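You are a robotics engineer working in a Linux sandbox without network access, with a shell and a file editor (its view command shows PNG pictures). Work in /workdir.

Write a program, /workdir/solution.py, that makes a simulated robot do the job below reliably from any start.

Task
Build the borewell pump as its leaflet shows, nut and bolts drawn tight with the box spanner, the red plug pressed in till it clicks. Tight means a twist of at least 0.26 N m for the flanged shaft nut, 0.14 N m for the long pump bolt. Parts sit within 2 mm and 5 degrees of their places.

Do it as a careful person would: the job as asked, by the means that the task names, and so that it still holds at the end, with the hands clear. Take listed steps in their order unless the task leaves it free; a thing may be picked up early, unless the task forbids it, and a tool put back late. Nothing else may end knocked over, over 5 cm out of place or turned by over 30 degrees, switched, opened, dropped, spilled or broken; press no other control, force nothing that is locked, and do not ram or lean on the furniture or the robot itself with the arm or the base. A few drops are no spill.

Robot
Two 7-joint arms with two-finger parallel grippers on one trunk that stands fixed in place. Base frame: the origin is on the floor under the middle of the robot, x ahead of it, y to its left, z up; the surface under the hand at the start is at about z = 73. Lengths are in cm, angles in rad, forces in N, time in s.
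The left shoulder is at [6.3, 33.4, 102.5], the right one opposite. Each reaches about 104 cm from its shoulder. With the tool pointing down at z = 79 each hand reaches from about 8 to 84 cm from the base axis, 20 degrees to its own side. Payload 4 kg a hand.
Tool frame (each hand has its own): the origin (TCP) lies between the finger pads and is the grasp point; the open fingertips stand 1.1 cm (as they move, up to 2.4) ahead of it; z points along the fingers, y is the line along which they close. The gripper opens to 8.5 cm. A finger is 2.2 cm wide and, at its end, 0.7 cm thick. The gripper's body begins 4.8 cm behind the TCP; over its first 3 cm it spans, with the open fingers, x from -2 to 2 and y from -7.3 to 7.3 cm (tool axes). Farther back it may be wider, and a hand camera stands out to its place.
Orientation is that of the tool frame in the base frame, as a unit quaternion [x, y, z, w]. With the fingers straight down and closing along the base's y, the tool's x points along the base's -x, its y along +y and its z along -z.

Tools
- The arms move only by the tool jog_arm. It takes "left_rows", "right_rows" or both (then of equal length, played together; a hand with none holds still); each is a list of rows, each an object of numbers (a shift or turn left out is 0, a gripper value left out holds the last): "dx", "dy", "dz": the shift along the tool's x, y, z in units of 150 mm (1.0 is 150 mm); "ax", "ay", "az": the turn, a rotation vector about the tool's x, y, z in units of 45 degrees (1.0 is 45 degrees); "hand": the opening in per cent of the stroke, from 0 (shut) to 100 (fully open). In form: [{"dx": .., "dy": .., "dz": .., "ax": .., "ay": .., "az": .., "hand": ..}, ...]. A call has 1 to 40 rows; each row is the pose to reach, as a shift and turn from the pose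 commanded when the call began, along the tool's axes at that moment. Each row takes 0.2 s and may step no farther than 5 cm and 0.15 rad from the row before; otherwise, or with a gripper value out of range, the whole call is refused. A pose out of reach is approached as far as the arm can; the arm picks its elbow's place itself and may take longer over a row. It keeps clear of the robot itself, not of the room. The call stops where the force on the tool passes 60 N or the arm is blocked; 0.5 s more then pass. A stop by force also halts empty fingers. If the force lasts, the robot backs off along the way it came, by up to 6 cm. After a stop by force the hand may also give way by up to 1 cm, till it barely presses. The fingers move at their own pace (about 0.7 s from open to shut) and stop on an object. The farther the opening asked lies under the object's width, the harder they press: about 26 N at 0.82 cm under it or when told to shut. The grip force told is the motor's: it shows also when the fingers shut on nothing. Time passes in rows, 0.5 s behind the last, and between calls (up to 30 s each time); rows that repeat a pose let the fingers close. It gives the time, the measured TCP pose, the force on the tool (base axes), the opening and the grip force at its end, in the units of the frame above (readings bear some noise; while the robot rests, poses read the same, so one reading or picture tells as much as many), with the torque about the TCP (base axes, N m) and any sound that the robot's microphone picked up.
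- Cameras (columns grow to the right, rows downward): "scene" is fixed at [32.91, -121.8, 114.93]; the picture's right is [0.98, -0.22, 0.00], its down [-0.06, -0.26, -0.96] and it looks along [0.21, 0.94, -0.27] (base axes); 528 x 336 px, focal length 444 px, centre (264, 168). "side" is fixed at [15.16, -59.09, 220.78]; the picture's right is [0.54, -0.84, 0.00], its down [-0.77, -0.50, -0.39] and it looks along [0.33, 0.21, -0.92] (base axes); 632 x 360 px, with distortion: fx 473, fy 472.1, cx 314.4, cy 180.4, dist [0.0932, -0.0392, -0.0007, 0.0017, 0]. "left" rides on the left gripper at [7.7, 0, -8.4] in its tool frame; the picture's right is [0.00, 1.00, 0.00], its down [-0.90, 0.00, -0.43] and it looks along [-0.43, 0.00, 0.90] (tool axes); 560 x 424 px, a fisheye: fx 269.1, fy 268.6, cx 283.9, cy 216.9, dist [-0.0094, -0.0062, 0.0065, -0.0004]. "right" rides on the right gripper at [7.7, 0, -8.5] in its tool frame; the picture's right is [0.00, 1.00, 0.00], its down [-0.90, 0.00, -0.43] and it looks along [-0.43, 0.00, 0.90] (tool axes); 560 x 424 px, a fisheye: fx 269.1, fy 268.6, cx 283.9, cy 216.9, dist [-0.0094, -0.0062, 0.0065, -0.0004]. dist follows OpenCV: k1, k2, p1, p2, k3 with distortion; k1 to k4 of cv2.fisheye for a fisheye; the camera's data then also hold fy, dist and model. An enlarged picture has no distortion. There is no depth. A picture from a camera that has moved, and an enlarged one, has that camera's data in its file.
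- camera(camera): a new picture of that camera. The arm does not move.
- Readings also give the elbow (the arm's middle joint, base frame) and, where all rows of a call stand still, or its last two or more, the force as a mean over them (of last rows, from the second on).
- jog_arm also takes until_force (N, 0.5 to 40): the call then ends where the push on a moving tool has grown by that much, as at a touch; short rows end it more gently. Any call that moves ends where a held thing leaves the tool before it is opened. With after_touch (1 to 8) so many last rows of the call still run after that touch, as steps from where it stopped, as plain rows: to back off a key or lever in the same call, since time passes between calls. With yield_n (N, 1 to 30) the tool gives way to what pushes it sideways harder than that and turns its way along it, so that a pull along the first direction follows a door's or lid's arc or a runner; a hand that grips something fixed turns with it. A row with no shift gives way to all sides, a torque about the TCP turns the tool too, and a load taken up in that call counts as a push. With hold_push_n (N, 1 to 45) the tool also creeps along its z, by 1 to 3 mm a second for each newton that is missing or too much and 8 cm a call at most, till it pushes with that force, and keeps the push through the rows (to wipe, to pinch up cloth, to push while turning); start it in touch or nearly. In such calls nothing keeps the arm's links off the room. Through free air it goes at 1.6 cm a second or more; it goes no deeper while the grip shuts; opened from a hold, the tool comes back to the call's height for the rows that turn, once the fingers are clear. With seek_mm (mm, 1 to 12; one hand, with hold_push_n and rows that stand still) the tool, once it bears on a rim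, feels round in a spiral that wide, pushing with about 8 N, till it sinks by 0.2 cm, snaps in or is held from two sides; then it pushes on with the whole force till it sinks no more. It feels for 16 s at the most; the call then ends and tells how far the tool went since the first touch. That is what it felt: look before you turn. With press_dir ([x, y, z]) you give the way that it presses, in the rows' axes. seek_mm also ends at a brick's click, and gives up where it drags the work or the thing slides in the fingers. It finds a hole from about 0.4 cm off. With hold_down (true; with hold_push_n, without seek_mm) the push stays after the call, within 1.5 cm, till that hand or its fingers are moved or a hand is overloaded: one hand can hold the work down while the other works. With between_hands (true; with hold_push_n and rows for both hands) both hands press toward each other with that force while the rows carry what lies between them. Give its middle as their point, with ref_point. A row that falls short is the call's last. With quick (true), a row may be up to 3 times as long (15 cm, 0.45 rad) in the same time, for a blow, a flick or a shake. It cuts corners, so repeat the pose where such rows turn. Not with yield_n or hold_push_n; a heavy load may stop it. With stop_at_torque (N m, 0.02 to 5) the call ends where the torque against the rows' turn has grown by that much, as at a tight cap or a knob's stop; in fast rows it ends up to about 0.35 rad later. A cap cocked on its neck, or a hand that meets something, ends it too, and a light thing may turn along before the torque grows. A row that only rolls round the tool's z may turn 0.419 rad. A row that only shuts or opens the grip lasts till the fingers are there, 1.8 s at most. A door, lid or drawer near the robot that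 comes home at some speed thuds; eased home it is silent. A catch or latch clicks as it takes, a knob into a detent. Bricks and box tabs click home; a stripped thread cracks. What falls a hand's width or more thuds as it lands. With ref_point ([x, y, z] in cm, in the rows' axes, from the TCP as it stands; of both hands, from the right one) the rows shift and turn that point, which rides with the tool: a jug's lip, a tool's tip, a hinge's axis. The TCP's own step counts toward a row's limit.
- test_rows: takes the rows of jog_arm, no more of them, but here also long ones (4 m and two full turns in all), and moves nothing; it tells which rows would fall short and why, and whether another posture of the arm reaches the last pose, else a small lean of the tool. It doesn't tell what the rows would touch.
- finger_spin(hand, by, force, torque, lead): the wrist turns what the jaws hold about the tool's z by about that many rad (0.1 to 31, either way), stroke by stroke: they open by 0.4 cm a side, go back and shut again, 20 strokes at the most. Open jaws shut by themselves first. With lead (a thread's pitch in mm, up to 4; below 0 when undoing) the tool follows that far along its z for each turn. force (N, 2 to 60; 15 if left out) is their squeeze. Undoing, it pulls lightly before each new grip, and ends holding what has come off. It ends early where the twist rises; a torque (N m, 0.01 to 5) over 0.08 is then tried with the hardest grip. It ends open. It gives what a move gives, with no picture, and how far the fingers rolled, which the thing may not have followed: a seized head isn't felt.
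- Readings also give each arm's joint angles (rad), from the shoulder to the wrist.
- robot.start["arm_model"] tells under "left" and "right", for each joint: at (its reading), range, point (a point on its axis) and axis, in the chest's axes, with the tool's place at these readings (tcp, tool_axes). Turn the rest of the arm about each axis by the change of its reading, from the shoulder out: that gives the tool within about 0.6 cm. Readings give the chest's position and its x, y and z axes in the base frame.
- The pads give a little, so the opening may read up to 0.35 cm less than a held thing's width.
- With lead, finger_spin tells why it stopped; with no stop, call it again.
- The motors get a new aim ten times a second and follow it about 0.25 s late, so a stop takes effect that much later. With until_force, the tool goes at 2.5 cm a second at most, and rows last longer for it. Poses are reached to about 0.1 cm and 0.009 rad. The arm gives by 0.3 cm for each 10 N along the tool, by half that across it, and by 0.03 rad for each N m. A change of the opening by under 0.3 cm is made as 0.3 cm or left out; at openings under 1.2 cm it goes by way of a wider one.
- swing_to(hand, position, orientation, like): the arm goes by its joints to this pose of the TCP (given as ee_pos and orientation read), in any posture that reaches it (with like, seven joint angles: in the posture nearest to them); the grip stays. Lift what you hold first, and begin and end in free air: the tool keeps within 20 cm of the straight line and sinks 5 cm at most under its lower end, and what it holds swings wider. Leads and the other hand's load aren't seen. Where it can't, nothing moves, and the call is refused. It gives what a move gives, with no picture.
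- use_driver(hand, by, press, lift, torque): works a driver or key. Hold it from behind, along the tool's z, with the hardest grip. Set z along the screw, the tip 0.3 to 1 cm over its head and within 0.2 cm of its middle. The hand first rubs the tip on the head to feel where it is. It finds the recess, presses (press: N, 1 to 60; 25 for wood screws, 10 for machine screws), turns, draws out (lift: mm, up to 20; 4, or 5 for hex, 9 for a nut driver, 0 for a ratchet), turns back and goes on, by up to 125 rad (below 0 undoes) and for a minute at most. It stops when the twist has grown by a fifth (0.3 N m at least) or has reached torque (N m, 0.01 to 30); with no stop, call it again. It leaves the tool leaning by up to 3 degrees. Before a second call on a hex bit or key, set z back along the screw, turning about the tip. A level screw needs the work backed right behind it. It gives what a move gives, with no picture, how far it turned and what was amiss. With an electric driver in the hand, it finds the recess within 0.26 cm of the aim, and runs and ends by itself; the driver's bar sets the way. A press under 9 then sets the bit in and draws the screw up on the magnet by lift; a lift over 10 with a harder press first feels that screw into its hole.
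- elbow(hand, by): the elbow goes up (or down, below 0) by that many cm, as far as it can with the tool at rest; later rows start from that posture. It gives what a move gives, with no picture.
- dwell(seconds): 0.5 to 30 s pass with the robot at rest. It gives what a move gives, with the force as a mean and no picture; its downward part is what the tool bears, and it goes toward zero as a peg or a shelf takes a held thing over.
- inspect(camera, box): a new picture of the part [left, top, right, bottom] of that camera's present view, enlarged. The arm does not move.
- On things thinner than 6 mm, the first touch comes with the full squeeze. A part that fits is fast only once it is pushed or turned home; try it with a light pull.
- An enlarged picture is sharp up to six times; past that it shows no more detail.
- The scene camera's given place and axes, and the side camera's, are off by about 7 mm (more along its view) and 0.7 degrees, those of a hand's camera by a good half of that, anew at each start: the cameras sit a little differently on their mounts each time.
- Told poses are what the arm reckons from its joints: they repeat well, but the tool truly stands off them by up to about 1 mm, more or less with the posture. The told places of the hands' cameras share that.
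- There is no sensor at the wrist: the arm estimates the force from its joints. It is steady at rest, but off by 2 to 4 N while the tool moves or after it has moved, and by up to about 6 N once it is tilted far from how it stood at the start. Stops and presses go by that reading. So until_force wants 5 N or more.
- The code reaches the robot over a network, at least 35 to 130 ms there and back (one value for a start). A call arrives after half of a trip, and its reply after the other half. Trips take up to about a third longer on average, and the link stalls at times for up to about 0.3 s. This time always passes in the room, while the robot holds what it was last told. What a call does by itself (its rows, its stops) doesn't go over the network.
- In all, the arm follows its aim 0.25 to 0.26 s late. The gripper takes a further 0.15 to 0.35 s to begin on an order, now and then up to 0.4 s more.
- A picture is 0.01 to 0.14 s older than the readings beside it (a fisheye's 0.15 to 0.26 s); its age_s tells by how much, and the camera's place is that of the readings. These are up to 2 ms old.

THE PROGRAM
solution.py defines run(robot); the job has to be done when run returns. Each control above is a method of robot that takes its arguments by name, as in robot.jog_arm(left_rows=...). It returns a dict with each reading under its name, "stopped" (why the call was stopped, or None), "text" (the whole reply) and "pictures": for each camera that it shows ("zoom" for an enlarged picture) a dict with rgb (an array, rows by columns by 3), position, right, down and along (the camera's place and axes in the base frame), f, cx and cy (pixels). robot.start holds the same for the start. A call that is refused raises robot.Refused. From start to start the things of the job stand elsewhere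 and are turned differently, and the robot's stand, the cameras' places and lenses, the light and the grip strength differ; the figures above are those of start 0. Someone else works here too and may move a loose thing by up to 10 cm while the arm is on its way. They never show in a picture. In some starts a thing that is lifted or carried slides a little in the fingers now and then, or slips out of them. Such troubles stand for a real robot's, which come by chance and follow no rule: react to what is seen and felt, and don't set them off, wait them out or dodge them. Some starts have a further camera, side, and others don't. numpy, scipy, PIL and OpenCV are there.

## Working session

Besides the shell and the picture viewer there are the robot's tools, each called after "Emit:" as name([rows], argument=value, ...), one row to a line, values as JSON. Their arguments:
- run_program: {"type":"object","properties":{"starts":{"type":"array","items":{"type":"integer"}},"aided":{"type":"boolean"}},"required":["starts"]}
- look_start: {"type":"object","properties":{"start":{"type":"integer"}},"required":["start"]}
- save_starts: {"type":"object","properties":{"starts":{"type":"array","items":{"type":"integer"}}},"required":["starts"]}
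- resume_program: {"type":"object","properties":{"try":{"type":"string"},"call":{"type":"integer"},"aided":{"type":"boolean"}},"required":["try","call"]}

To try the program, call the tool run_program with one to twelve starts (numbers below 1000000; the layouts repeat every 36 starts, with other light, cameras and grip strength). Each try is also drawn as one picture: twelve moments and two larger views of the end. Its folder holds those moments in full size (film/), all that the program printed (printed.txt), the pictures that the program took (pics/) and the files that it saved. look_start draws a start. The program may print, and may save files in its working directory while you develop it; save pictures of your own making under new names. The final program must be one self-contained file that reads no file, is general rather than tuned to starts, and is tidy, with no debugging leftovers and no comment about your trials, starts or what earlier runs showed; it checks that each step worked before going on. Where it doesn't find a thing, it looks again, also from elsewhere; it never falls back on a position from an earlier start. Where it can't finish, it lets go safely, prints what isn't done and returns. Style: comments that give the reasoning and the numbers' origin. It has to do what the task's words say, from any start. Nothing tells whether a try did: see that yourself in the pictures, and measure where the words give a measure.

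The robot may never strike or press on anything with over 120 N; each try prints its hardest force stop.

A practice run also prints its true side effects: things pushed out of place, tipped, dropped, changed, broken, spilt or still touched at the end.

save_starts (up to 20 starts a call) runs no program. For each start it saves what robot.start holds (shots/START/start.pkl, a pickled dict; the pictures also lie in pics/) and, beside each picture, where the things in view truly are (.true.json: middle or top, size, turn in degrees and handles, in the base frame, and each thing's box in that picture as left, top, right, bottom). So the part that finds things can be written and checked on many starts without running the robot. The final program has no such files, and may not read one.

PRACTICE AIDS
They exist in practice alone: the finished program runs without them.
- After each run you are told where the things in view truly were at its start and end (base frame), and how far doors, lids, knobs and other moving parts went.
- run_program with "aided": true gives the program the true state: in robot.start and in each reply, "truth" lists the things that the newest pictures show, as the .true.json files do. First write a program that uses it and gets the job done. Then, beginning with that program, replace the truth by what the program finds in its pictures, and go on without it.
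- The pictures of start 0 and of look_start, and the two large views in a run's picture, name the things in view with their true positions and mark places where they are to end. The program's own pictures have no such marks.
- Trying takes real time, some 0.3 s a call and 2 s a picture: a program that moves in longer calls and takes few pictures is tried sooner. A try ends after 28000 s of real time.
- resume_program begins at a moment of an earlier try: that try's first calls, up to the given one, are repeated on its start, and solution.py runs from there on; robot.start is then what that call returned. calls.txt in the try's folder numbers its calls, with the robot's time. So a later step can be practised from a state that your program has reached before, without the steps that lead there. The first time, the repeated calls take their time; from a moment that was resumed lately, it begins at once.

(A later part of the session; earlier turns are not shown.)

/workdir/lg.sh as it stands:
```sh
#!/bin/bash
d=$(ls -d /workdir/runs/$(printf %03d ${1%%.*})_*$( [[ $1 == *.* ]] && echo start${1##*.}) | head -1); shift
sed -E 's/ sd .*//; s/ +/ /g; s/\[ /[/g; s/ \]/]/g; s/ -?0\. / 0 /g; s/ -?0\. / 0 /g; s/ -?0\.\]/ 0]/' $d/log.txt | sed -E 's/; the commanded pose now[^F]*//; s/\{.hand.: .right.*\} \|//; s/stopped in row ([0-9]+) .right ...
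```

```bash
cd /workdir && cat src/i_finder.py src/i_fitter.py
```

```text
# ---------------------------------------------------------------- finding the parts

SEEN = 0.4  # Fits that score less than this are not trusted: true ones reach 0.55 to 0.8.
SURE = 0.6  # A part that scores less may lie otherwise than was thought.
# Where the camera goes for a round of pictures, as bearing (degrees) and distance from the shoulder.
STATIONS = ((0, 48), (22, 66), (45, 45), (-10, 32), (-38, 52), (-20, 68), (3, 68))
ON_TABLE = [VALVE, *[BOWL] * 4, HEAD, *[IMPELLER] * 4, POPPET, PLUG, SLEEVE]  # Those that are hardest to mistake come first.
ON_PERCHES = [SPANNER, BOLT, BOLT, WASHER, NUT]


def guesses_at(thing, tilt, table):
    """The poses that a thing may have near its place, if it rests at this tilt."""
    kind = thing.kind
    turns = np.arange(0, 360, 6 if tilt >= 90 else 400 / tilt) if tilt % 180 else np.arange(0, max(kind.period / DEG, 1), 10)
    # The head rolls till one of its lugs is on the table; the nut lies on a flat.
    rolls = {(HEAD, 90): (-32, -16, 0, 16, 32, 90), (HEAD, 124): (-30, 0, 30), (NUT, 116): (30,)}.get(
        (kind, tilt), (0, 30) if kind is NUT and tilt % 180 else (0,))
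    place = np.r_[thing.middle[:2], thing.pose.p[2] if thing.perched and not tilt else table]
    return [kind.resting(place, about_z(turn * DEG) @ spin([0, tilt * DEG, 0]) @ about_z(roll * DEG))
            for turn in turns for roll in rolls]


def attitude(views, thing, table):
    """The best fit to two pictures among all the ways in which a thing can lie."""
    kind, shape, fits = thing.kind, thing.kind.shape, []
    spread = leeway([0.3, 0.3, 0.02], [3, 3, 4])
    # The nut and the washer may also hang askew on a peg.
    for tilt in (0, 20, *(40, 60) * (kind in ON_PERCHES), *kind.rests):
        found = sorted((slide(views[0], shape, pose, 2.5, spread) for pose in guesses_at(thing, tilt, table)),
                       key=lambda pair: -pair[0])
        tried = []
        for _, pose in found:
            if len(tried) < 4 and all(np.linalg.norm(pose.beyond(other)[3:]) > 25 * DEG for other in tried):
                tried.append(pose)
                pose = refine(views[:1], shape, pose, spread, 0.15).pose
                # How far along the first line of sight it lies shows in the second picture.
                along = leeway([0.02, 0.02, 0.5], 0, swing_onto(UP, unit(views[0].cam.p - pose.p)))
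                pose = locate(views[1], shape, [pose.nudged(along[:, 2] * k) for k in range(-2, 5)], 0.15, along, 1).pose
                pose = refine(views, shape, pose, leeway(0.2, 5), 0.12).pose
                scores = [refine([view], shape, pose, leeway(0.04, 0.5)).score for view in views]
                score = min(np.mean(scores), 2 * min(scores))  # What shows in only one picture is not there.
                # Of two fits that match as well, the one that explains more edges is the true one.
                fits.append(((score - 0.3) * sum(len(view.edge_points(shape, pose)[0]) for view in views), Fit(pose, score)))
    print('   study', kind.name, ' '.join('%.0f:%.2f:%.0f' % (fit.pose.tilt / DEG, fit.score, m) for m, fit in sorted(fits, key=lambda pair: -pair[0])[:5]))
    return max(fits, key=lambda pair: pair[0])[1]


class Finder:
    """Keeps track of the things on the table, with the camera of the right arm. That arm does
    the work: only it reaches over the pump with the fingers down."""

    def __init__(self, robot):
        self.robot, self.room = robot, Room()
        self.hand, self.left = Picker(robot, 'right', self.room), Picker(robot, 'left', self.room)
        self.wanted = ON_TABLE + ON_PERCHES
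        self.base = self.rack = None
        self.tours = 0

    def tour(self):
        """A round of pictures; each round is taken from places a little off those of the last."""
        turn, rise = ((0, 0), (7, 3), (-7, 0))[self.tours % 3]
        self.tours += 1
        views = []
        for bearing, distance in STATIONS:
            self.hand.travel(self.hand.station((bearing + turn) * DEG, distance - rise, 35 + rise), STROKE)
            views.append(self.hand.look())
        return views

    def set_up(self):
        """Finds what is fixed to the table, sets the camera by the base, and finds the parts."""
        views = self.tour()
        survey = Survey(views, self.room.table)
        self.room.things = [survey.fixture(kind) for kind in (BASE, LEAFLET)]
        self.base = calibrate(self.hand, self.room.things[0].pose)
        self.room.table = self.base.p[2]
        for view in views:
            view.cam = view.told @ self.hand.fix
        survey = Survey(views, self.room.table)
        self.room.edge = survey.edge
        self.room.things = [Thing(BASE, self.base), survey.fixture(LEAFLET)]
        for thing in self.room.things:
            survey.claim(thing)
        rack = survey.fixture(RACK)
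        handles = survey.sightings(SPANNER, lift=0.4, least=0.1)
        survey.claim(rack)
        tray = survey.fixture(TRAY)
        washers = survey.sightings(WASHER, lift=1.5)
        if not handles or not washers:
            raise Trouble('the spanner or the washer is nowhere to be seen')
        # Rack and tray look alike from both ends; the spanner and the washer tell which is which.
        for thing, mark, end in ((rack, handles[0], -1), (tray, washers[0], 1)):
            if thing.pose.inv()(mark.p)[1] * end < 0:
                thing.pose = thing.pose @ Pose([0, 0, 0], about_z(math.pi))
        self.rack = rack.pose
        perches = [(SPANNER, handles[0]), (WASHER, washers[0]), (NUT, tray.pose @ Pose([0, -2.5, 1.2])),
                   *[(BOLT, rack.pose @ Pose([0, y, 0.4])) for y in (1.7, 6.2)]]
        self.room.things += [rack, tray] + [Thing(SCREW, thing.pose @ Pose([0, end * (thing.kind.bulk[1] + 1.1), 0]))
                                            for thing in (rack, tray) for end in (-1, 1)]
        self.room.things += [Thing(kind, pose, loose=True, perched=True) for kind, pose in perches]
        self.take_stock(survey)

    def take_stock(self, survey, refuted=()):
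        """Finds the parts that lie on the table, bar at places where a close look has found none."""
        self.room.things = [thing for thing in self.room.things if thing.perched or not thing.loose]
        for kinds in (ON_TABLE, ON_PERCHES):
            # What stood in the rack or on the tray may have fallen onto these, so it is sought there too.
            survey.claim_only(thing for thing in self.room.things if kinds is ON_TABLE or thing.kind not in (RACK, TRAY))
            for search, kind in itertools.product((survey.standing, survey.fallen), dict.fromkeys(kinds)):
                missing = self.wanted.count(kind) - len(self.spare(kind))
                wrong = [thing.middle[:2] for thing in refuted if thing.kind is kind]
                found = [Thing(kind, pose, loose=True) for pose in search(kind, missing + len(wrong))] if missing else []
                for thing in [thing for thing in found if all(math.dist(thing.middle[:2], p) > 1.5 for p in wrong)][:missing]:
                    self.room.things.append(thing)
                    survey.claim(thing)
        print('   stock', [(t.kind.name[:4] + '~' * int(t.tipped), *t.middle[:2].round(1)) for t in self.room.things if t.loose and not t.perched])

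    def spare(self, kind):
        return [thing for thing in self.room.things if thing.kind is kind and thing.loose]

    def examine(self, thing):
        """Measures an upright thing from close by, and gives the score of the fit."""
        kind, pose = thing.kind, thing.pose
        yaw = 8 if kind.period else 0
        if kind is BOLT:  # It leans in its hole.
            view = self.hand.look([pose([0, 0, 8]), pose([0, 0, kind.face])], 1.6)
            spread = leeway([0.15, 0.15, 0.1], [2, 2, yaw], pivot=2 * UP)
        else:
            view = self.hand.look(pose([0, 0, kind.face]), max(kind.bulk[:2]) + kind.radius + 1.5)
            spread = leeway([0.3, 0.3, 0.1], [kind is SPANNER, kind is SPANNER, yaw])
        view.screen = RACK.shape, self.rack
        fit = locate(view, kind.shape, kind.turnings(pose, 30), 1.4, spread, 7)
        if fit.score > SEEN:  # One picture tells depth poorly, but the height that it stands at is known.
            ray = fit.pose([0, 0, kind.face]) - view.cam.p
            thing.pose = fit.pose.moved(ray * (pose.p[2] - fit.pose.p[2]) / ray[2])
        return fit.score

    def study(self, thing):
        """Finds how a thing lies, from two sides; False if it is not there."""
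        kind, views = thing.kind, []
        size = max(kind.height / 2 + (kind is SPANNER), kind.radius + kind.bulk[1])
        for pose in self.hand.vantages(thing, thing.middle, 16 + size):
            self.hand.travel(pose, STROKE)
            views.append(self.hand.look(thing.middle, size + 2.5))
        fit = trace(views, kind, thing.pose, self.room.table) if kind in LONG else attitude(views, thing, self.room.table)
        if fit.score > SEEN - 0.05:
            # Heights are the least sure of all; so what is near the table, or near its perch, rests on that.
            low = fit.pose(kind.points)[:, 2].min()
            thing.perched &= abs(fit.pose.p[2] - thing.pose.p[2]) < 0.5 and fit.pose.tilt < 30 * DEG
            sink = fit.pose.p[2] - thing.pose.p[2] if thing.perched else (low - self.room.table) * (low < self.room.table + 0.25)
            thing.pose = fit.pose.moved(-sink * UP)
        return fit.score > SEEN - 0.05


# ---------------------------------------------------------------- taking the parts

def measure_load(views, kind, pose, heading):
    """Finds how a load sits in the fingers: it may have slid down between the pads, or swung
    about them. Gives its pose in the room, or None if it does not show."""
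    shape, axes, pivot = TUBE if kind is SPANNER else kind.shape, about_z(heading), pose.R[:, 2] * (kind.floor + 0.7)
    shift, span = ([0.2, 0.05, 0.3], 2.2) if kind in LONG else ([0.4, 0.1, 0.3], 0.7)
    spread, swings = leeway(shift, [2, 5, 5 if kind.period else 0], axes, pivot), (-3, 0, 3)
    if kind is NUT:  # Too little of it shows to tell so much; but held by two flats, it stays as it was taken.
        spread, swings = leeway([0.06, 0.06, 0.3], [1, 1.5, 5], axes, pivot), (0,)
    pose = locate(views[0], shape, [pose.moved(-slid * UP) for slid in (1.05, 0.7, 0, 0.35, -0.35)], span, spread, 3).pose
    if kind is HEAD:  # Held by its round neck, it may have turned.
        pose = locate(views[0], shape, kind.turnings(pose, 12), 0.2, spread, 3).pose
    # A swing shows only in a few edges, so the first fit is tried against swung ones.
    swung = [pose.turned(spin(axes[:, 1] * swing * DEG), pose.p + pivot) for swing in (range(-7, 8) if kind is BOLT else swings)]
    if kind is BOLT:  # The sharper picture tells the tip from the other end of the thread.
        tip = leeway(0.01, [2, 5, 0], axes, pivot)
        swung = [locate(views[-1], shape, swung, 0.2, tip, 6).pose]
    fit = refine(views, shape, locate(views[0], shape, swung, 0.3 * (kind is not BOLT), spread, 3).pose, spread, 0.06)
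    return fit.pose if fit.score > SEEN else None


class Fitter(Finder):
    """Takes the parts, after pushing them free or standing them up where that is needed."""

    def open_spots(self, thing, avoid=None):
        """Places in easy reach, those first that are farthest from all things and from the table's edge."""
        others = [block for other in self.room.things if other is not thing for block in other.blocks]
        spots = [np.r_[(self.hand.shoulder + distance * level(bearing * DEG))[:2], self.room.table]
                 for distance in range(36, 61, 4) for bearing in range(-40, 60, 6)]
        spots = [spot for spot in spots if avoid is None or math.dist(spot, avoid) > 20]
        return sorted(spots, key=lambda spot: 0.1 * np.linalg.norm(spot - thing.middle) - min(
            self.room.inside(spot) - 3, 9, *[outside(pose.inv()(spot), bulk) for pose, bulk in others]))[:12]

    def plan_push(self, thing):
        """The arm, first pose and shift of a push that brings a part to where a hand can take it."""
        kind, room, arms = thing.kind, self.room, (self.left, self.hand)
        near, clear = (room.heights(margin, -0.6, thing) for margin in (0.25, 0.7))
        points, starts, foot, ways = grasp_skin(kind.width), list(pushes(kind)), np.r_[thing.middle[:2], room.table], []
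        for heading in np.arange(0, 360, 10) * DEG:
            ends = []
            for length in range(3, 20, 2):
                end = Thing(kind, Pose(foot + length * level(heading)))
                if room.shortfall(near, end.pose(outline(kind.bulk, -0.4))) > 0 or room.inside(end.pose.p) < 4:
                    break
                grasps = [(arm, grasp_at(end, arm.bearing(end.pose.p) + turn * DEG * arm.inward, 45 * DEG))
                          for arm in arms for turn in range(-20, 61, 10)]
                count = sum(room.shortfall(tops, arm.body(grasp, points)) <= 0 for arm, grasp in grasps
                            if arm.awkward(grasp.moved(HOVER * UP)) < math.inf for tops in (near, clear))
                # Where no single push will do, the next best is one out of the rack's lee.
                lee = max(10 - outside(self.rack.inv()(end.pose.p), RACK.bulk), 0)
                ends.append((length + (-3 * min(count, 5) if count else 30 + 4 * lee), length))
            ways += [(cost, length, heading) for cost, length in sorted(ends)[:2]]
        tries = [(cost + extra, length, heading, tops) for cost, length, heading in ways for extra, tops in ((0, clear), (15, near))]
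        for _, length, heading, tops in sorted(tries, key=lambda way: way[0]):
            for start, arm in itertools.product(starts, arms):
                start, shift = Pose(foot, about_z(heading)) @ start, (length + RUN_UP) * level(heading)
                if arm.can_push(start, start.moved(shift), tops):
                    print('   push', arm.side, kind.name, thing.pose.p, round(heading / DEG), length, start.R[:, 2], start.R[:, 0], tops is clear, '%.0f' % _)
                    return arm, start, shift
        raise Trouble(f'the {kind.name} cannot be reached')

    @contextlib.contextmanager
    def using(self, arm):
        """The left arm comes in only while the right one keeps to its own side."""
        if arm is self.left:
            self.hand.retire()
            arm.swing(arm.posture(arm.berth))
        try:
            yield arm
        finally:
            if arm is self.left:
                arm.retire()

    def bring_out(self, thing):
        """Gets a thing a step nearer to standing upright in the open, with either arm. If neither
        can take it, the parts around it are cleared away, and failing that it is pushed."""
        crowd = [other for other in self.room.things if other.loose and not other.perched and other is not thing
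                 and other.kind not in LONG and math.dist(other.middle, thing.middle) < 16]
        for part, arm in itertools.product([thing, *crowd], (self.hand, self.left)):
            if part is not thing and arm is self.hand and not self.study(part):
                return self.room.things.remove(part)
            plan = arm.plan_turn(part, self.open_spots(part, thing.middle if part is not thing else None))
            if plan:
                with self.using(arm):
                    return arm.turn(part, *plan)
        arm, start, shift = self.plan_push(thing)
        with self.using(arm):
            return arm.push(thing, start, shift)

    def confirm(self, thing, grasp):
        """Takes a close look at a thing, first from over its grasp; False if it is not there."""
        hand, kind, score = self.hand, thing.kind, 0
        if grasp:
            hand.travel(grasp.moved(HOVER * UP), kind.width + GAPE)
            score = self.examine(thing)
        if kind in LONG and (score > SEEN or not thing.misses and kind not in self.room.dropped):
            return True  # Left in the rack it can hardly be missed, so the jaws get one try anyway.
        return (score > SURE and kind not in self.room.dropped) or self.study(thing)

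    def handle(self, thing, leans, target):
        """Takes a thing so that it can be fitted, or else turns or pushes it toward that."""
        hand, kind = self.hand, thing.kind
        if not thing.tipped:
            grasp, width = hand.plan_grasp(thing, leans, target), kind.width
        else:
            ways = ((grasp, width) for grasp, width, _ in (hand.tiltings(thing, [0]) if kind is BOLT else [])
                    if hand.can_carry(thing, grasp, width, hand.delivery(grasp.inv() @ thing.pose, target, 0)))
            grasp, width = next(ways, (None, 0))
        if grasp:
            hand.take(thing, grasp, width)
        elif kind is BOLT and not thing.tipped:
            raise Trouble('the bolt cannot be got out of the rack')
        else:
            self.bring_out(thing)

    def fetch(self, kind, leans, target):
        """Finds a part of this kind and takes hold of it."""
        hand, refuted = self.hand, []
        for _ in range(20):
            spare = sorted(self.spare(kind), key=lambda thing: np.linalg.norm(thing.pose.p - hand.shoulder))
            spare = [thing for thing in spare if thing.begun] or spare
            if not spare:
                self.take_stock(Survey(self.tour(), self.room.table), refuted)
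                if refuted and not self.spare(kind):  # With no other place left, one that was given up gets a second look.
                    refuted[0].misses = 0
                    self.room.things.append(refuted.pop(0))
                continue
            # Those that are hard to get at are left till last; by then there is more room.
            plans = ((thing, hand.plan_grasp(thing, leans, target)) for thing in spare if not thing.tipped)
            thing, grasp = next((plan for plan in plans if plan[1]), (spare[0], None))
            try:
                if thing.misses < 3 and self.confirm(thing, grasp):
                    self.handle(thing, leans, target)
                else:
                    self.room.things.remove(thing)
                    refuted.append(thing)
                    self.take_stock(Survey(self.tour(), self.room.table), refuted)
            except Blocked:
                if hand.load:
                    raise
            if hand.load:
                hand.shunned.clear()
                return
        raise Trouble(f'the {kind.name} could not be found and taken')

    # ------------------------------------------------------------ measuring in the hand

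    def sight(self, over, shape, guesses):
        """Holds the load just short of the tool pose `over`, and measures it and a mark of the
        given shape in one picture, so that the camera's own errors drop out. Gives the mark's
        pose; its turn is measured too if there are several guesses at that."""
        hand, kind = self.hand, self.hand.load.kind
        for aside in (0, 1.5, -1.5):  # If the load does not show, it is tried against another background.
            back = about_z(hand.heading(over)) @ [max(kind.radius, 1) + 1.2, aside, 0]
            hand.travel(over.moved(-back))
            held = hand.pose @ hand.load.pose
            if kind in LONG:  # One picture for its whole length, and a sharper one for its tip and the mark.
                views = [hand.look([held.p, held([0, 0, kind.floor])], 2.0),
                         hand.look([held.p + back - 2.4 * UP, held.p + back, held([0, 0, 1.5])], 1.5)]
            else:
                views = [hand.look(held([0, 0, kind.height / 4]) + 0.3 * back, max(kind.bulk[:2]) + kind.radius + 2.5)]
            held = measure_load(views, kind, held, hand.heading(hand.pose))
            if held:
                break
        else:
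            raise Trouble(f'the {kind.name} does not show in the fingers')
        hand.load.pose = hand.pose.inv() @ held
        views[-1].screen = kind.shape, held
        spread = leeway([0.1, 0.1, 0.06], [0, 0, 5 * (len(guesses) > 1)])
        return locate(views[-1], shape, guesses, 0.4, spread, len(guesses)).pose
```

```bash
cd /workdir && cat src/j_build.py src/k_run.py dbg.py ex4.py
```

```text
# ---------------------------------------------------------------- the steps of the leaflet

LEANS = (30, 35, 40, 45, 50)  # Leaning so, the hand's body passes the shaft while a part goes down it.
# A part that has landed on a rim is tried again so far aside: along the line of sight, then across it.
ASIDE = ((0, 0, 0), (0, 0, 0), (0.12, 0, 0), (-0.12, 0, 0), (0, 0.12, 0), (0, -0.12, 0))


class Builder(Fitter):
    """Puts the pump together."""

    def __init__(self, robot):
        super().__init__(robot)
        self.pump = base_shape()  # Grows with each part that is fitted.
        self.top = STUD
        self.parts = {}  # The part last fitted of each kind.
        self.bolts = {}
        self.tip_error = 0.0

    def start(self):
        self.left.move(Pose(self.left.shoulder + [36, 9, 10], self.left.pose.R), 4)
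        self.hand.swing(self.hand.posture(self.hand.station(0, 50, 42)))

    def check(self, thing, turn):
        """Measures a part on the pump from a slant, where its height shows as a shift."""
        hand, kind, place = self.hand, thing.kind, thing.pose
        heading, middle = hand.bearing(place.p) + turn, place([0, 0, kind.face])
        hand.travel(hand.aimed(middle + 17 * UP - 10 * level(heading), heading, 30 * DEG))
        view = hand.look(middle, max(kind.bulk[:2]) + max(kind.radius, 2.5) + 1.5)
        view.screen = kind.shape, place
        pump = locate(view, self.pump, [self.base], 0.3, leeway(0.1, 0)).pose
        view.screen = self.pump, pump
        guesses = [pose.moved(pump.p - self.base.p + high * UP)
                   for high in (0.8, 0, 0.4) for pose in kind.turnings(place, 12 * (kind is HEAD))]
        fit = locate(view, kind.shape, guesses, 0.1, leeway([0.05, 0.05, 0.2], [1.5, 1.5, 3 if kind.period else 0]), 4)
        return Fit(fit.pose.moved(self.base.p - pump.p), fit.score)

    def seated(self, thing, felt=True):
        """Whether a part sits in its place; if not, it is marked to be taken again. If the hand
        has `felt` it go down, only two pictures that agree can overrule that."""
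        fits = []
        for turn in (EASY, 100 * DEG):
            fits.append(self.check(thing, turn))
            off = fits[-1].pose.beyond(thing.pose)
            # The head's lugs have to stand over those of the base, for the bolts to find their threads.
            askew = fits[-1].pose.tilt > 4 * DEG or (thing.kind is HEAD and abs(off[5]) > 2 * DEG)
            if fits[-1].score > SEEN and off[2] < 0.3 and not askew:
                return True
        if felt and min(fit.score for fit in fits) < SEEN:
            return True
        thing.pose = max(fits, key=lambda fit: fit.score).pose
        thing.loose = thing.perched = thing.begun = True
        return False

    def insert(self, kind, place, leans, mark=None, drop=0.1, force=10):
        """Fetches a part and lowers it to `drop` over its place. `mark` is the shape and pose
        that it is aimed by; gives the place as the camera has it."""
        hand = self.hand
        above = Pose([*place.p[:2], self.base.p[2] + self.top + 0.8], place.R)
        period = 0 if kind in (NUT, BOLT) else kind.period
        shape, pose = mark or (self.pump, self.base)
        if hand.load is None:
            self.fetch(kind, leans, above)
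        if not hand.taken.perched:  # Then the washer is held from above and a bolt by its shank: the hand cannot go so low.
            drop += {WASHER: 2.5, BOLT: 2.9}.get(kind, 0)
        for attempt, aside in enumerate(ASIDE):
            seen = self.sight(hand.delivery(hand.load.pose, above, period), shape, [pose]) @ pose.inv() @ place
            if mark is None and attempt != 1:
                # The casing parts have play on each other; going only part way with them keeps the stack straight.
                seen = seen.moved(0.4 * (place.p - seen.p) * [1, 1, 0])
            goal = seen.moved(drop * UP + about_z(hand.heading(hand.pose)) @ aside)
            if hand.lower(hand.upright(goal, period), force) < 0.25 or (kind in (NUT, BOLT) and hand.caught()):
                return seen
        raise Trouble(f'the {kind.name} does not go down')

    def fitted(self, thing):
        seat = thing.pose.p[2] - self.base.p[2]
        self.wanted.remove(thing.kind)
        self.pump.stacked(thing.kind.shape, seat)
        self.top = max(self.top, seat + thing.kind.height)
        self.parts[thing.kind] = thing

    def stack(self, kind, seat, drop=0.1, on=None):
        """Fits a part whose underside belongs `seat` over the table; it is let go `drop` above
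        that. It is aimed by the whole pump, or by the one part that it goes `on`."""
        hand, place = self.hand, self.base @ Pose([0, 0, seat])
        for _ in range(3):
            try:
                self.insert(kind, place, LEANS, on and (on.shape, self.parts[on].pose), drop)
                if kind is IMPELLER:  # It has 5 degrees of play on the shaft, and the nut will drag it clockwise.
                    hand.ease(hand.pose.turned(about_z(2.5 * DEG), (hand.pose @ hand.load.pose).p))
                thing, felt = hand.let_go(place), True
            except Slipped:
                if math.dist(hand.pose.p[:2], place.p[:2]) > 6:
                    raise
                thing, felt = hand.taken, False  # It has fallen over the pump, and maybe into its place.
                thing.pose, thing.loose = place, False
            if self.seated(thing, felt):
                self.fitted(thing)
                return
        raise Trouble(f'the {kind.name} does not sit in its place')

    def run_down(self):
        """Turns what the jaws hold down its thread, of 1 mm pitch, till it is snug."""
        hand = self.hand
        for _ in range(6):
            hand.read(self.robot.finger_spin(hand=hand.side, by=31, lead=1.0, torque=0.05))
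            hand.pose = hand.measured
            print('   z', hand.pose.p)
            if hand.said('twist'):
                return
            if hand.said('nothing'):
                break
        raise Trouble('the thread does not take')

    def start_nut(self):
        place = self.base @ Pose([0, 0, 13.8])
        self.insert(NUT, place, (0,), (SLEEVE.shape, self.parts[SLEEVE].pose), drop=0.6, force=8)
        self.hand.load = None  # From here on the thread holds it.
        self.room.things.append(Thing(NUT, place))
        self.run_down()
        self.fitted(self.room.things[-1])

    def start_bolt(self, side):
        hand, lug = self.hand, self.parts[HEAD].pose @ Pose([0, side * LUG, 0])
        place = lug @ Pose([0, 0, 2.6 - SHANK])
        seen = self.insert(BOLT, place, (-20, -25, -30, -35, -40), (EYE, lug), drop=0.95, force=8)
        bolt = hand.let_go(Pose(seen.p + 0.65 * UP, about_z((hand.pose @ hand.load.pose).yaw)))
        hand.shift(3 * UP)
        for _ in range(2):
            grasp = min((Pose(bolt.pose([0, 0, SHANK + 0.2 + fingertip(1.0)]), hand_axes(bolt.pose.yaw + k * BOLT.period, 0))
                         for k in range(6)), key=hand.awkward)
            hand.move(grasp.moved(2 * UP))
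            self.examine(bolt)
        hand.move(grasp, 0.3, until_force=8)
        self.run_down()
        bolt.pose = place
        self.wanted.remove(BOLT)
        self.bolts[side] = bolt

    def take_spanner(self):
        if self.hand.load is None:
            self.fetch(SPANNER, (-20, -25, -30), self.base @ Pose([0, 0, self.top + 0.8]))

    def put_spanner_back(self):
        """Its hole leaves 1 mm of play and has no chamfer. So the tube is tilted, its low edge is
        dipped in and drawn against the wall, and then it is righted."""
        hand = self.hand
        self.take_spanner()
        home = self.rack @ Pose([0, -4.6, 0.4])
        for _ in range(5):
            seen = self.sight(hand.delivery(hand.load.pose, home.moved(4.8 * UP), math.pi), HOLSTER, [home])
            goal = hand.upright(seen, math.pi)
            out = level(hand.heading(goal))
            way = [goal.moved(z * UP).turned(spin(np.cross(UP, out) * tilt * DEG), seen.p + z * UP).moved(x * out)
                   for x, z, tilt in ((-0.15, 4.7, 10), (-0.15, 4.0, 10), (0.12, 3.95, 10), (0.05, 3.6, 10), (0, 3.2, 0))]
            hand.ease(way[0], 1.0)
            hand.carry([pose for a, b in zip(way, way[1:]) for pose in hand.glide(a, b, 0.15, 0.03)], until_force=14)
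            if hand.lower(goal.moved(0.15 * UP)) < 0.3:
                hand.let_go(home, loose=True, perched=True)
                return
        raise Trouble('the spanner does not go back into the rack')

    def engage(self, thing):
        """Sets the spanner's socket on a hexagon head; False if it rides on top of it."""
        hand, kind = self.hand, thing.kind
        flats = Pose([0, 0, 0], about_z(30 * DEG))  # The socket's flats face along the handle.
        for _ in range(2):  # The first look may call for a turn of the hand; then it looks again.
            above = Pose([*thing.pose.p[:2], self.base.p[2] + self.top + 0.7], thing.pose.R) @ flats
            seen = self.sight(hand.delivery(hand.load.pose, above, kind.period), kind.shape, kind.turnings(thing.pose, 30))
            turn, thing.pose = wrap(seen.yaw - thing.pose.yaw, kind.period), Pose(thing.pose.p, seen.R)
            if abs(turn) < 8 * DEG:
                break
        # The tip's place is least sure along the line of sight; earlier touches tell how far it is off.
        ray = hand.pose.R @ (hand.load.pose.p - hand.mount.p)
        seen = seen.moved(-self.tip_error * ray / ray[2])
        start = hand.upright(seen.moved((kind.height + 0.2) * UP) @ flats, kind.period)
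        hand.lower(start)
        # Rocked to and fro under a light push, it slides down its chamfer from 2 mm off.
        hand.carry([start.turned(about_z(8 * DEG * math.sin(i * math.pi / 4)), seen.p) for i in range(21)],
                   hold_push_n=7, press_dir=(-UP @ start.R).tolist())
        sunk = start.p[2] - hand.pose.p[2] - 0.2 - 0.12  # The arm gives 1.2 mm under that push.
        print('   sunk %.2f' % sunk)
        depth = (0.76 if kind is NUT else 0.66) * (sunk > 0.33)  # The hexagon's height over the flange.
        self.tip_error = np.clip(self.tip_error + 0.8 * (sunk - depth), -0.4, 0.4)
        hand.ease(hand.pose.moved((0.25 if sunk > 0.33 else 1.5) * UP))
        return sunk > 0.33

    def wrench(self, torque):
        """One stroke of the spanner, in short steps; True once the twist is there. The torque
        reading is off by up to 0.2 N m, so the twist also has to pry the jaws apart a little,
        which takes about 0.45 N m."""
        hand = self.hand
        start, axis, idle, width = hand.pose, (hand.pose @ hand.load.pose).p, hand.torque[2], hand.width
        turn, tight = 0, False
        while not tight and turn < 95 and hand.bend(start.turned(about_z(-(turn + 7) * DEG), axis)):
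            turn += 7
            hand.ease(start.turned(about_z(-turn * DEG), axis))
            twist, spread = hand.torque[2] - idle, hand.width - width
            print('    turn', turn, 'twist %.2f (%.2f) spread %.2f' % (twist, hand.torque[2], spread))
            tight = (twist > torque and spread > 0.04) or (twist > torque / 2 and spread > 0.25)
        # Turned back into the middle of its 13 degrees of play, the socket comes off freely.
        hand.ease(start.turned(about_z(-(turn - (11 if tight else 8)) * DEG), axis))
        hand.ease(hand.pose.moved(1.5 * UP))
        hand.ease(start.moved(1.5 * UP))
        return tight

    def tighten(self, thing, torque):
        self.take_spanner()
        for _ in range(10):
            if self.engage(thing) and self.wrench(torque):
                return
        raise Trouble(f'the {thing.kind.name} does not come tight')

    def press_plug(self):
        hand, place = self.hand, self.parts[PLUG].pose
        finger = Pose(place([0, 0, PLUG.height + fingertip(0) + 1.0]), hand_axes(hand.bearing(place.p) + EASY, 0))
        hand.travel(finger, 0)
        for force in (15, 32):
            hand.move(finger.moved(-2.5 * UP), 0.1, until_force=force)
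            clicked = hand.said('snap') or hand.said('click')
            print('   press', force, hand.measured.p[2] - finger.p[2] + 1, hand.force)
            hand.move(finger, 0.5)
            if clicked:
                return
        raise Trouble('the plug does not click')

    def steps(self):
        """The leaflet's steps. Seats are heights over the table, summed from the parts' outlines."""
        steps = [('raise the arms', self.start), ('look round', self.set_up), ('thrust washer', lambda: self.stack(WASHER, 4.2, 1.4))]
        for i in range(4):
            steps += [(f'impeller {i + 1}', lambda i=i: self.stack(IMPELLER, 4.6 + 2 * i, 0.35)),
                      (f'bowl {i + 1}', lambda i=i: self.stack(BOWL, 4.5 + 2 * i))]
        return steps + [
            ('sleeve', lambda: self.stack(SLEEVE, 12.6, 0.3)),
            ('shaft nut', self.start_nut),
            ('tighten the nut', lambda: self.tighten(self.parts[NUT], 0.65)),
            ('spanner back after the nut', self.put_spanner_back),
            ('valve body', lambda: self.stack(VALVE, 12.5)),
            ('poppet', lambda: self.stack(POPPET, 15.2)),
            ('discharge head', lambda: self.stack(HEAD, 15.9)),
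            ('first bolt', lambda: self.start_bolt(1)),
            ('second bolt', lambda: self.start_bolt(-1)),
            ('tighten the first bolt', lambda: self.tighten(self.bolts[1], 0.45)),
            ('tighten the second bolt', lambda: self.tighten(self.bolts[-1], 0.45)),
            ('spanner back after the bolts', self.put_spanner_back),
            ('plug', lambda: self.stack(PLUG, 19.6, 0.2, HEAD)),
            ('press the plug', self.press_plug)]

    def build(self, steps):
        while steps:
            for attempt in range(5):
                try:
                    steps[0][1]()
                    break
                except Slipped as slip:
                    print('SLIP', slip, self.hand.pose.p)
                    self.hand.look()
                    if attempt == 4:
                        raise
            mark(self, steps.pop(0)[0])

    def withdraw(self):
        """Leaves the hand empty and clear of the work."""
        hand = self.hand
        try:
            if hand.load and hand.load.kind is SPANNER:
                self.put_spanner_back()
            hand.retire()
        except (Trouble, self.robot.Refused) as trouble:
            print(f'The hand could not be taken clear: {trouble}.')


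def run(robot):
    builder = Builder(robot)
    steps = builder.steps()
    try:
        builder.build(steps)
    except (Trouble, robot.Refused) as trouble:
        print(f'Stopped: {trouble}. Not done: ' + ', '.join(name for name, _ in steps) + '.')
    else:
        print('The pump is built.')
    builder.withdraw()


# ======================= development only
import pickle as _pk, time as _time, io as _io, base64 as _b64, zlib as _zl, sys as _sys, traceback as _tb
np.set_printoptions(precision=3, suppress=True, linewidth=200, legacy='1.25')
import builtins as _bi
_LOG=open('log.txt','w',buffering=1)
_J=open('joints.txt','w',buffering=1)
say=_bi.print
def print(*a,**k): _bi.print(*a,file=_LOG)
_N={'call':0,'pic':0,'t':0}
def dump(view,name):
    d={k:v for k,v in view.__dict__.items() if k not in('soft','fields','screen')}
    for k in ('told','cam','tool'): d[k]=None if d[k] is None else (d[k].p,d[k].R)
    _pk.dump(d,open(name+'.pkl','wb'))
class _Spy:
    def __init__(s,r): s._r=r; s.start=r.start; s.Refused=r.Refused
    def __getattr__(s,n):
        f=getattr(s._r,n)
        def g(**k):
            _N['call']+=1; rep=f(**k); _N['t']=rep.get('time_s',_N['t'])
            if n in('jog_arm','swing_to','elbow'):
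                sd='left' if 'left_rows' in k or k.get('hand')=='left' else 'right'
                _J.write('%d %s %s %d %s\n'%(_N['call'],sd,n,len(k.get(sd+'_rows',[])),' '.join('%.3f'%v for key in('ee_pos','orientation','joint angles','elbow') for v in rep[sd+'_'+key])))
            if n in('finger_spin','use_driver') or rep.get('stopped') or 'stopped in row' in rep['text'] or 'seek_mm' in k or any(w in rep['text'] for w in('heard',)):
                print('  #%d t%.0f %s'%(_N['call'],_N['t'],n),{a:b for a,b in k.items() if 'rows' not in a},'|',' '.join(l for l in rep['text'].split('\n') if not l.startswith(('left_','right_','chest','time_s','right joints','left joints'))),'F',rep.get('right_force'),'T',rep.get('right_wrist_torque'),'w',rep.get('right_gripper_width'))
            return rep
        return g
_KINDS={k:v for k,v in list(globals().items()) if isinstance(v,Kind)}
def _name(shape): return next((k for k,v in _KINDS.items() if v.shape is shape),'SPANNER' if shape is TUBE else 'HOLE' if shape is HOLSTER else 'EYE' if shape is EYE else 'pump')
_look=Hand.look
def _look2(s,*a,**k):
    v=_look(s,*a,**k); v.n=_N['call']; dump(v,'v%04d'%v.n); return v
Hand.look=_look2
_locate=locate
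def locate(view,shape,guesses,*a,**k):
    f=_locate(view,shape,guesses,*a,**k); g=guesses[len(guesses)//2]; who=_sys._getframe(1).f_code.co_name
    if who not in('calibrate','measure_load','attitude'): _show(view,shape,f,g,who)
    return f
_refine=refine
def refine(views,shape,*a,**k):
    f=_refine(views,shape,*a,**k); fr=_sys._getframe(1)
    if fr.f_code.co_name=='measure_load':
        me=fr.f_back.f_locals['self']
        for v in views: _show(v,shape,f,me.hand.pose@me.hand.load.pose,'held' if v is views[0] else None)
    return f
_attitude=attitude
def attitude(views,thing,table):
    f=_attitude(views,thing,table); _pk.dump((thing.kind.name,thing.pose.p,thing.pose.R,thing.perched,table,[v.n for v in views]),open('s%04d.pkl'%views[0].n,'wb'))
    for v in views: _show(v,thing.kind.shape,f,thing.pose,None)
    print('  #%d,%d study %s %.2f tilt %.0f'%(views[0].n,views[1].n,thing.kind.name,f.score,f.pose.tilt/DEG),'mid',f.pose([0,0,thing.kind.height/2]).round(2),'low %.2f'%(f.pose(thing.kind.points)[:,2].min()-table))
    return f
_trace=trace
def trace(views,kind,near,table):
    f=_trace(views,kind,near,table)
    if len(views)==2:
        _pk.dump((kind.name,near.p,near.R,False,table,[v.n for v in views]),open('s%04d.pkl'%views[0].n,'wb'))
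        for v in views: _show(v,kind.shape,f,near,None)
        print('  #%d,%d trace %s %.2f tilt %.0f'%(views[0].n,views[1].n,kind.name,f.score,f.pose.tilt/DEG),'mid',f.pose([0,0,kind.height/2]).round(2),'low %.2f'%(f.pose(kind.points)[:,2].min()-table),'axis',f.pose.R[:,2].round(2))
    return f
def _show(view,shape,f,g,who):
    if 1:
        d=f.pose.beyond(g)/np.repeat([1,DEG],3)
        if who: print('  #%d %s %s %.2f'%(view.n,who,_name(shape),f.score),'d',d.round(2),'sd',None if f.cov is None else (np.sqrt(np.diag(f.cov))/np.repeat([1,DEG],3)).round(2))
        _pk.dump((_name(shape),f.pose.p,f.pose.R,g.p,g.R),open('f%04d_%s.pkl'%(view.n,_name(shape)),'wb'))
        if not hasattr(view,'im'): view.im=view.rgb.copy()
        for u,v in view.project(f.pose(view.edge_points(shape,f.pose)[0])):
            cv2.circle(view.im,(int(u*8),int(v*8)),6,(0,255,0) if _name(shape)!='pump' else (0,255,255),-1,cv2.LINE_AA,3)
        cv2.imwrite('o%04d.jpg'%view.n,view.im[...,::-1])
_CL={k:v for k,v in list(globals().items()) if isinstance(v,type) and k in('Pose','Thing','Shape','Room','Hand','Arm','Picker','View','Fitter','Builder')}
def _enc(x):
    if isinstance(x,Kind): return ('K',next(k for k,v in _KINDS.items() if v is x))
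    if type(x).__name__ in _CL: return ('O',type(x).__name__,{k:_enc(v) for k,v in x.__dict__.items() if k not in('robot','reply','rgb','soft','fields') and not(k=='room' and isinstance(x,Hand))})
    if isinstance(x,list): return [_enc(v) for v in x]
    if isinstance(x,set): return ('S',[_enc(v) for v in x])
    if isinstance(x,dict): return ('D',[(_enc(k),_enc(v)) for k,v in x.items()])
    return ('V',x)
def _dec(x):
    if isinstance(x,list): return [_dec(v) for v in x]
    if x[0]=='K': return _KINDS[x[1]]
    if x[0]=='V': return x[1]
    if x[0]=='S': return {_dec(v) for v in x[1]}
    if x[0]=='D': return {_dec(k):_dec(v) for k,v in x[1]}
    c=_CL.get({'Fitter':'Builder','Arm':'Picker'}.get(x[1],x[1])); o=c.__new__(c); o.__dict__.update({k:_dec(v) for k,v in x[2].items()}); return o
def mark(f,name):
    print('== %s at call %d t %.0f'%(name,_N['call'],_N['t']))
    open('ck%d.txt'%_N['call'],'w').write(_b64.b64encode(_zl.compress(_pk.dumps((_N['call'],_enc(f))))).decode())
_S0={'chest position': [0.0, 0.01, 102.47], 'chest axes': [[1.0, 0.0004, 0.0], [-0.0004, 1.0, 0.0], [0.0, 0.0, 1.0]], 'arm_model': {'left': {'at': [0.625, 0.45501, 0.00559, 0.87685, -0.00244, 1.80973, 2.5206], 'range': [[-3.05433, 3.05433], [-2.19911, 2.19911], [-3.05433, 3.05433], [0.03491, 2.53073], [-3.05433, 3.05433], [-2.04204, 2.04204], [-3.05433, 3.05433]], 'point': [[6.0, 33.0, -12.84], [6.31, 33.44, 0.0], [14.19, 28.54, 18.9], [21.32, 22.61, 37.79], [37.42, 10.32, 42.72], [45.78, 4.32, 45.23], [45.77, 4.31, 28.48]], 'axis': [[0.0, 0.0, -1.0], [0.5851, 0.811, 0.0], [0.3565, -0.2572, 0.8982], [0.581, 0.8139, 0.0024], [0.7905, -0.565, 0.2365], [0.5815, 0.8136, 0.0001], [-0.0001, 0.0002, -1.0]], 'slides': [False, False, False, False, False, False, False], 'tcp': [45.77, 4.31, 14.28], 'tool_axes':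 [[-1.0, -0.0004, 0.0001], [-0.0004, 1.0, 0.0002], [-0.0001, 0.0002, -1.0]]}, 'right': {'at': [-0.98786, 0.67282, -1.74254, 1.56992, 0.66654, 1.67761, 2.42182], 'range': [[-3.05433, 3.05433], [-2.19911, 2.19911], [-3.05433, 3.05433], [0.03491, 2.53073], [-3.05433, 3.05433], [-2.04204, 2.04204], [-3.05433, 3.05433]], 'point': [[6.0, -33.0, -12.84], [5.55, -33.3, 0.0], [12.24, -44.59, 16.45], [19.09, -55.19, 33.3], [34.35, -41.21, 35.92], [42.27, -34.28, 37.06], [42.28, -34.27, 20.31]], 'axis': [[0.0, 0.0, 1.0], [0.8348, 0.5505, 0.0], [-0.3431, 0.5202, -0.7821], [-0.5669, 0.5493, 0.614], [-0.7493, -0.6535, -0.1072], [-0.6573, 0.7537, -0.0009], [-0.001, 0.0004, 1.0]], 'slides': [False, False, False, False, False, False, False], 'tcp': [42.29, -34.28, 6.11], 'tool_axes': [[-1.0, 0.0026, -0.001], [0.0026, 1.0, -0.0004], [0.001, -0.0004, -1.0]]}}}
def restore(robot,text,call=None):
    _N['call'],e=_pk.loads(_zl.decompress(_b64.b64decode(text))); _N['call']=call or _N['call']; f=_dec(e); f.robot=f.hand.robot=f.left.robot=robot; f.hand.room=f.left.room=f.room
    f.room.__dict__.setdefault('dropped',getattr(f,'dropped',set())); f.hand.shunned=[]; f.left.shunned=[]; f.left.read(robot.start)
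    for h in (f.hand,f.left):
        if not hasattr(h,'model'): h.chest=Pose(_S0['chest position'],np.transpose(_S0['chest axes'])); h.model={k:np.array(v,float) for k,v in _S0['arm_model'][h.side].items()}
    old=f.hand.pose; f.hand.read(robot.dwell(seconds=0.5)); f.hand.pose=f.hand.measured; print('resumed, off by',f.hand.pose.beyond(old)); return f
def guarded(fn):
    def run(robot):
        try: fn(_Spy(robot))
        except Exception as e:
            print(_tb.format_exc()); say('EXC',repr(e)[:200])
    return run

_run=run
@guarded
def run(robot):
    _run(robot); say(open('log.txt').read().strip().split('\n')[-1][:150])
```

```bash
cd /workdir && for s in 3 13; do echo "=== $s"; W=170 ./lg.sh 58.$s 'TOUCH|GOT|DROP|FAILED|missed|trace|turn |push|study .*tilt|rough|SLIP' 75; done
```

```text
=== 3
TOUCH 0 0 -0.04 [-0.1 0.1 0.9]
TOUCH 0 3 -0.02 [0.6 0.2 0.5]
TOUCH 20 3 -0.03 [-1. 0.5 1.4]
TOUCH 50 0.6 -0.03 [0.4 -0.4 2.2]
 plan washer cost 4.2 lean 30 turn 30
 #102,106 study washer 0.58 tilt 3 mid [63.72 -8.83 74.62] low 1.36
 plan washer cost 4.1 lean 32 turn 30
GOT washer 0 calls 16 held 2.96
DROP washer [-0.67 -0.613 4.663]
 plan washer cost 4.2 lean 30 turn 30
 #123,127 study washer 0.61 tilt 14 mid [60.86 -9.74 73.36] low -0.18
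 plan washer cost 3.9 lean -12 turn 141
 missed 1.95 [0. 0 -0.2]
 plan washer cost 4.0 lean 4 turn -20
 #141,145 study washer 0.55 tilt 14 mid [60.9 -9.31 73.38] low -0.18
 plan washer cost 4.0 lean 4 turn -20
GOT washer 1 calls 34 held 2.96
FAILED washer the washer keeps slipping out of the fingers
 plan nut cost 3.9 lean 0 turn 41
 #166,170 study nut 0.55 tilt 3 mid [63.74 -13.51 74.62] low 1.09
 plan nut cost 3.9 lean 2 turn 41
GOT nut 0 calls 16 held 1.01
DROP nut [-1.434 -3.368 5.646]
 plan nut cost 3.9 lean 0 turn 41
 #187,191 study nut 0.31 tilt 62 mid [63.52 -15.93 73.75] low -0.32
 #223,227 study nut 0.27 tilt 57 mid [63.27 -17.13 73.54] low -0.53
 plan nut cost 3.9 lean 0 turn 41
 #291,295 study nut 0.28 tilt 62 mid [63.48 -15.89 73.82] low -0.25
 #327,331 study nut 0.21 tilt 65 mid [31.73 -52.08 72.89] low -1.18
 #391,395 study nut 0.27 tilt 57 mid [63.28 -17.11 73.6] low -0.47
 plan nut cost 3.9 lean 0 turn 41
 #465,469 study nut 0.32 tilt 63 mid [63.52 -15.88 73.87] low -0.19
 #529,533 study nut 0.21 tilt 64 mid [31.74 -52.02 72.93] low -1.14
 #593,597 study nut 0.17 tilt 112 mid [31.73 -49.81 72.94] low -0.78
 #662,666 study nut 0.25 tilt 57 mid [63.28 -17.16 73.5] low -0.57
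 plan nut cost 3.9 lean 0 turn 41
 #730,734 study nut 0.21 tilt 177 mid [63.32 -16.28 73.41] low -0.12
 #766,770 study nut 0.03 tilt 39 mid [30.09 -54.77 73.2] low -0.78
 #835,839 study nut 0.19 tilt 64 mid [31.76 -52.04 72.86] low -1.21
FAILED nut the nut could not be found and taken
 plan spanner cost 4.2 lean -30 turn 165
 plan spanner cost 5.0 lean -25 turn 162
GOT spanner 0 calls 8 held 1.60
DROP spanner [-0.745 -1.361 5.348]
 plan spanner cost 4.2 lean -30 turn 165
 plan spanner cost 10.2 lean -30 turn 165
 plan spanner cost 16.2 lean -30 turn 165
 plan spanner cost 22.2 lean -30 turn 165
 plan spanner cost 28.2 lean -30 turn 165
 plan spanner cost 34.2 lean -30 turn 165
 plan spanner cost 40.2 lean -30 turn 165
 plan spanner cost 46.2 lean -30 turn 165
 plan spanner cost 52.2 lean -30 turn 165
 plan spanner cost 58.2 lean -30 turn 165
 plan spanner cost 64.2 lean -30 turn 165
 plan spanner cost 70.2 lean -30 turn 165
 plan spanner cost 76.2 lean -30 turn 165
 plan spanner cost 82.2 lean -30 turn 165
 plan spanner cost 88.2 lean -30 turn 165
 plan spanner cost 94.2 lean -30 turn 165
 plan spanner cost 100.2 lean -30 turn 165
 plan spanner cost 106.2 lean -30 turn 165
 plan spanner cost 112.2 lean -30 turn 165
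 plan spanner cost 118.2 lean -30 turn 165
FAILED spanner the spanner could not be found and taken
 plan bolt cost 1.7 lean -20 turn 120
 plan bolt cost 3.7 lean -20 turn 130
GOT bolt 0 calls 8 held 1.28
DROP bolt [-0.082 -0.899 6.33]
 plan bolt cost 1.7 lean -20 turn 120
 #1145,1149 trace bolt 0.53 tilt 4 mid [71.89 -0.61 81.52] low 0.29 axis [-0.02 -0.07 1.]
FAILED bolt the bolt cannot be got out of the rack
=== 13
TOUCH 0 0 -0.06 [1.3 -1.5 1.]
TOUCH 0 3 -0.07 [-0.5 -1.4 1.3]
TOUCH 20 3 -0.04 [1. -1.1 1.2]
TOUCH 50 0.6 -0.03 [-0.9 0.6 1.9]
 plan washer cost 4.2 lean 30 turn 30
 #102,106 study washer 0.59 tilt 3 mid [63.67 -3.84 74.59] low 1.30
 plan washer cost 4.1 lean 32 turn 30
GOT washer 0 calls 16 held 2.96
DROP washer [0.27 -2.289 6.228]
 plan washer cost 4.2 lean 30 turn 30
 #123,127 study washer 0.52 tilt 1 mid [64.3 -6.26 73.71] low 0.46
 #131,135 study impeller 0.67 tilt 1 mid [55.74 -12.91 73.93] low -0.10
 turn right impeller tilt 1 -> 0 lean 10 -> 10 head 82 turn 90 at [42.17 -27.86] drop 0.0
 #148,152 study washer 0.53 tilt 2 mid [64.29 -6.25 73.72] low 0.46
 #156,160 study impeller 0.66 tilt 1 mid [56.17 0.12 73.89] low -0.14
 turn right impeller tilt 1 -> 0 lean 21 -> 20 head 94 turn 90 at [32.416 -7.862] drop 0.0
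 #173,177 study washer 0.54 tilt 2 mid [64.32 -6.25 73.68] low 0.42
FAILED washer the washer cannot be reached
 plan nut cost 4.0 lean 0 turn 36
 #192,196 study nut 0.51 tilt 3 mid [63.66 -8.6 74.69] low 1.12
 plan nut cost 5.1 lean -1 turn -25
GOT nut 0 calls 16 held 1.05
DROP nut [-0.685 0.319 5.647]
 plan nut cost 4.0 lean 0 turn 36
 #213,217 study nut 0.22 tilt 117 mid [64.34 -7.64 72.87] low -0.82
 plan nut cost 1.8 lean 0 turn 48
 #253,257 study nut 0.48 tilt 2 mid [58.78 -5.82 73.39] low -0.15
 plan nut cost 1.8 lean -2 turn 71
GOT nut 1 calls 56 held 1.01
DROP nut [-0.953 -3.056 4.731]
 plan nut cost 4.0 lean 0 turn 36
 #278,282 study nut 0.25 tilt 178 mid [61.19 -11.11 73.14] low -0.40
 #314,318 study nut 0.52 tilt 1 mid [61.06 -11.43 73.43] low -0.10
 turn right nut tilt 1 -> 0 lean 39 -> 40 head 35 turn 90 at [54.011 -3.195] drop 0.0
 plan nut cost 0.5 lean -0 turn 30
 #339,343 study nut 0.50 tilt 2 mid [53.75 -3.21 73.43] low -0.12
 plan nut cost 0.4 lean -1 turn 85
GOT nut 2 calls 77 held 1.01
 plan spanner cost 4.8 lean -25 turn 161
 plan spanner cost 4.7 lean -25 turn 158
GOT spanner 0 calls 8 held 1.60
DROP spanner [-1.617 -0.411 6.286]
 plan spanner cost 4.8 lean -25 turn 161
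 #376,380 trace spanner 0.36 tilt 62 mid [70.96 -10.11 83.95] low 7.95 axis [-0.07 0.88 0.47]
 turn right spanner tilt 62 -> 0 lean -10 -> 52 head 94 turn 90 at [54.011 -3.195] drop 0.0
 missed 0.32 [0. 0 0]
 #390,394 trace spanner 0.48 tilt 59 mid [71.49 -9.96 83.77] low 7.56 axis [-0.13 0.85 0.52]
 turn right spanner tilt 59 -> 0 lean -10 -> 49 head 99 turn 90 at [54.011 -3.195] drop 0.0
 missed 0.23 [0. 0 0]
 #404,408 trace spanner 0.46 tilt 59 mid [71.7 -9.96 83.63] low 7.45 axis [-0.14 0.85 0.51]
 turn right spanner tilt 59 -> 0 lean -10 -> 49 head 99 turn 90 at [54.011 -3.195] drop -0.0
 missed 0.23 [0. 0 0]
 rough spanner 0.66 0.20 [68.8 -6. 73.015] [69.236 -9.016 81.955] 125
 rough spanner 0.62 0.21 [75.6 -6. 73.015] [72.563 -3.28 85.658] 163
 #446,450 trace spanner 0.39 tilt 11 mid [72.01 1.06 82.42] low 4.53 axis [0. -0.19 0.98]
 #454,458 study washer 0.51 tilt 2 mid [64.31 -6.28 73.75] low 0.49
FAILED spanner the spanner cannot be reached
 plan bolt cost 2.0 lean -20 turn 150
 plan bolt cost 4.5 lean -23 turn 150
GOT bolt 0 calls 8 held 1.28
DROP bolt [-1.392 -2.658 4.809]
 plan bolt cost 2.0 lean -20 turn 150
 #481,485 trace bolt 0.55 tilt 173 mid [74.76 0.73 81.66] low 0.34 axis [0.12 0.01 -0.99]
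 #489,493 study washer 0.53 tilt 2 mid [64.31 -6.26 73.74] low 0.49
FAILED bolt the bolt cannot be reached
```

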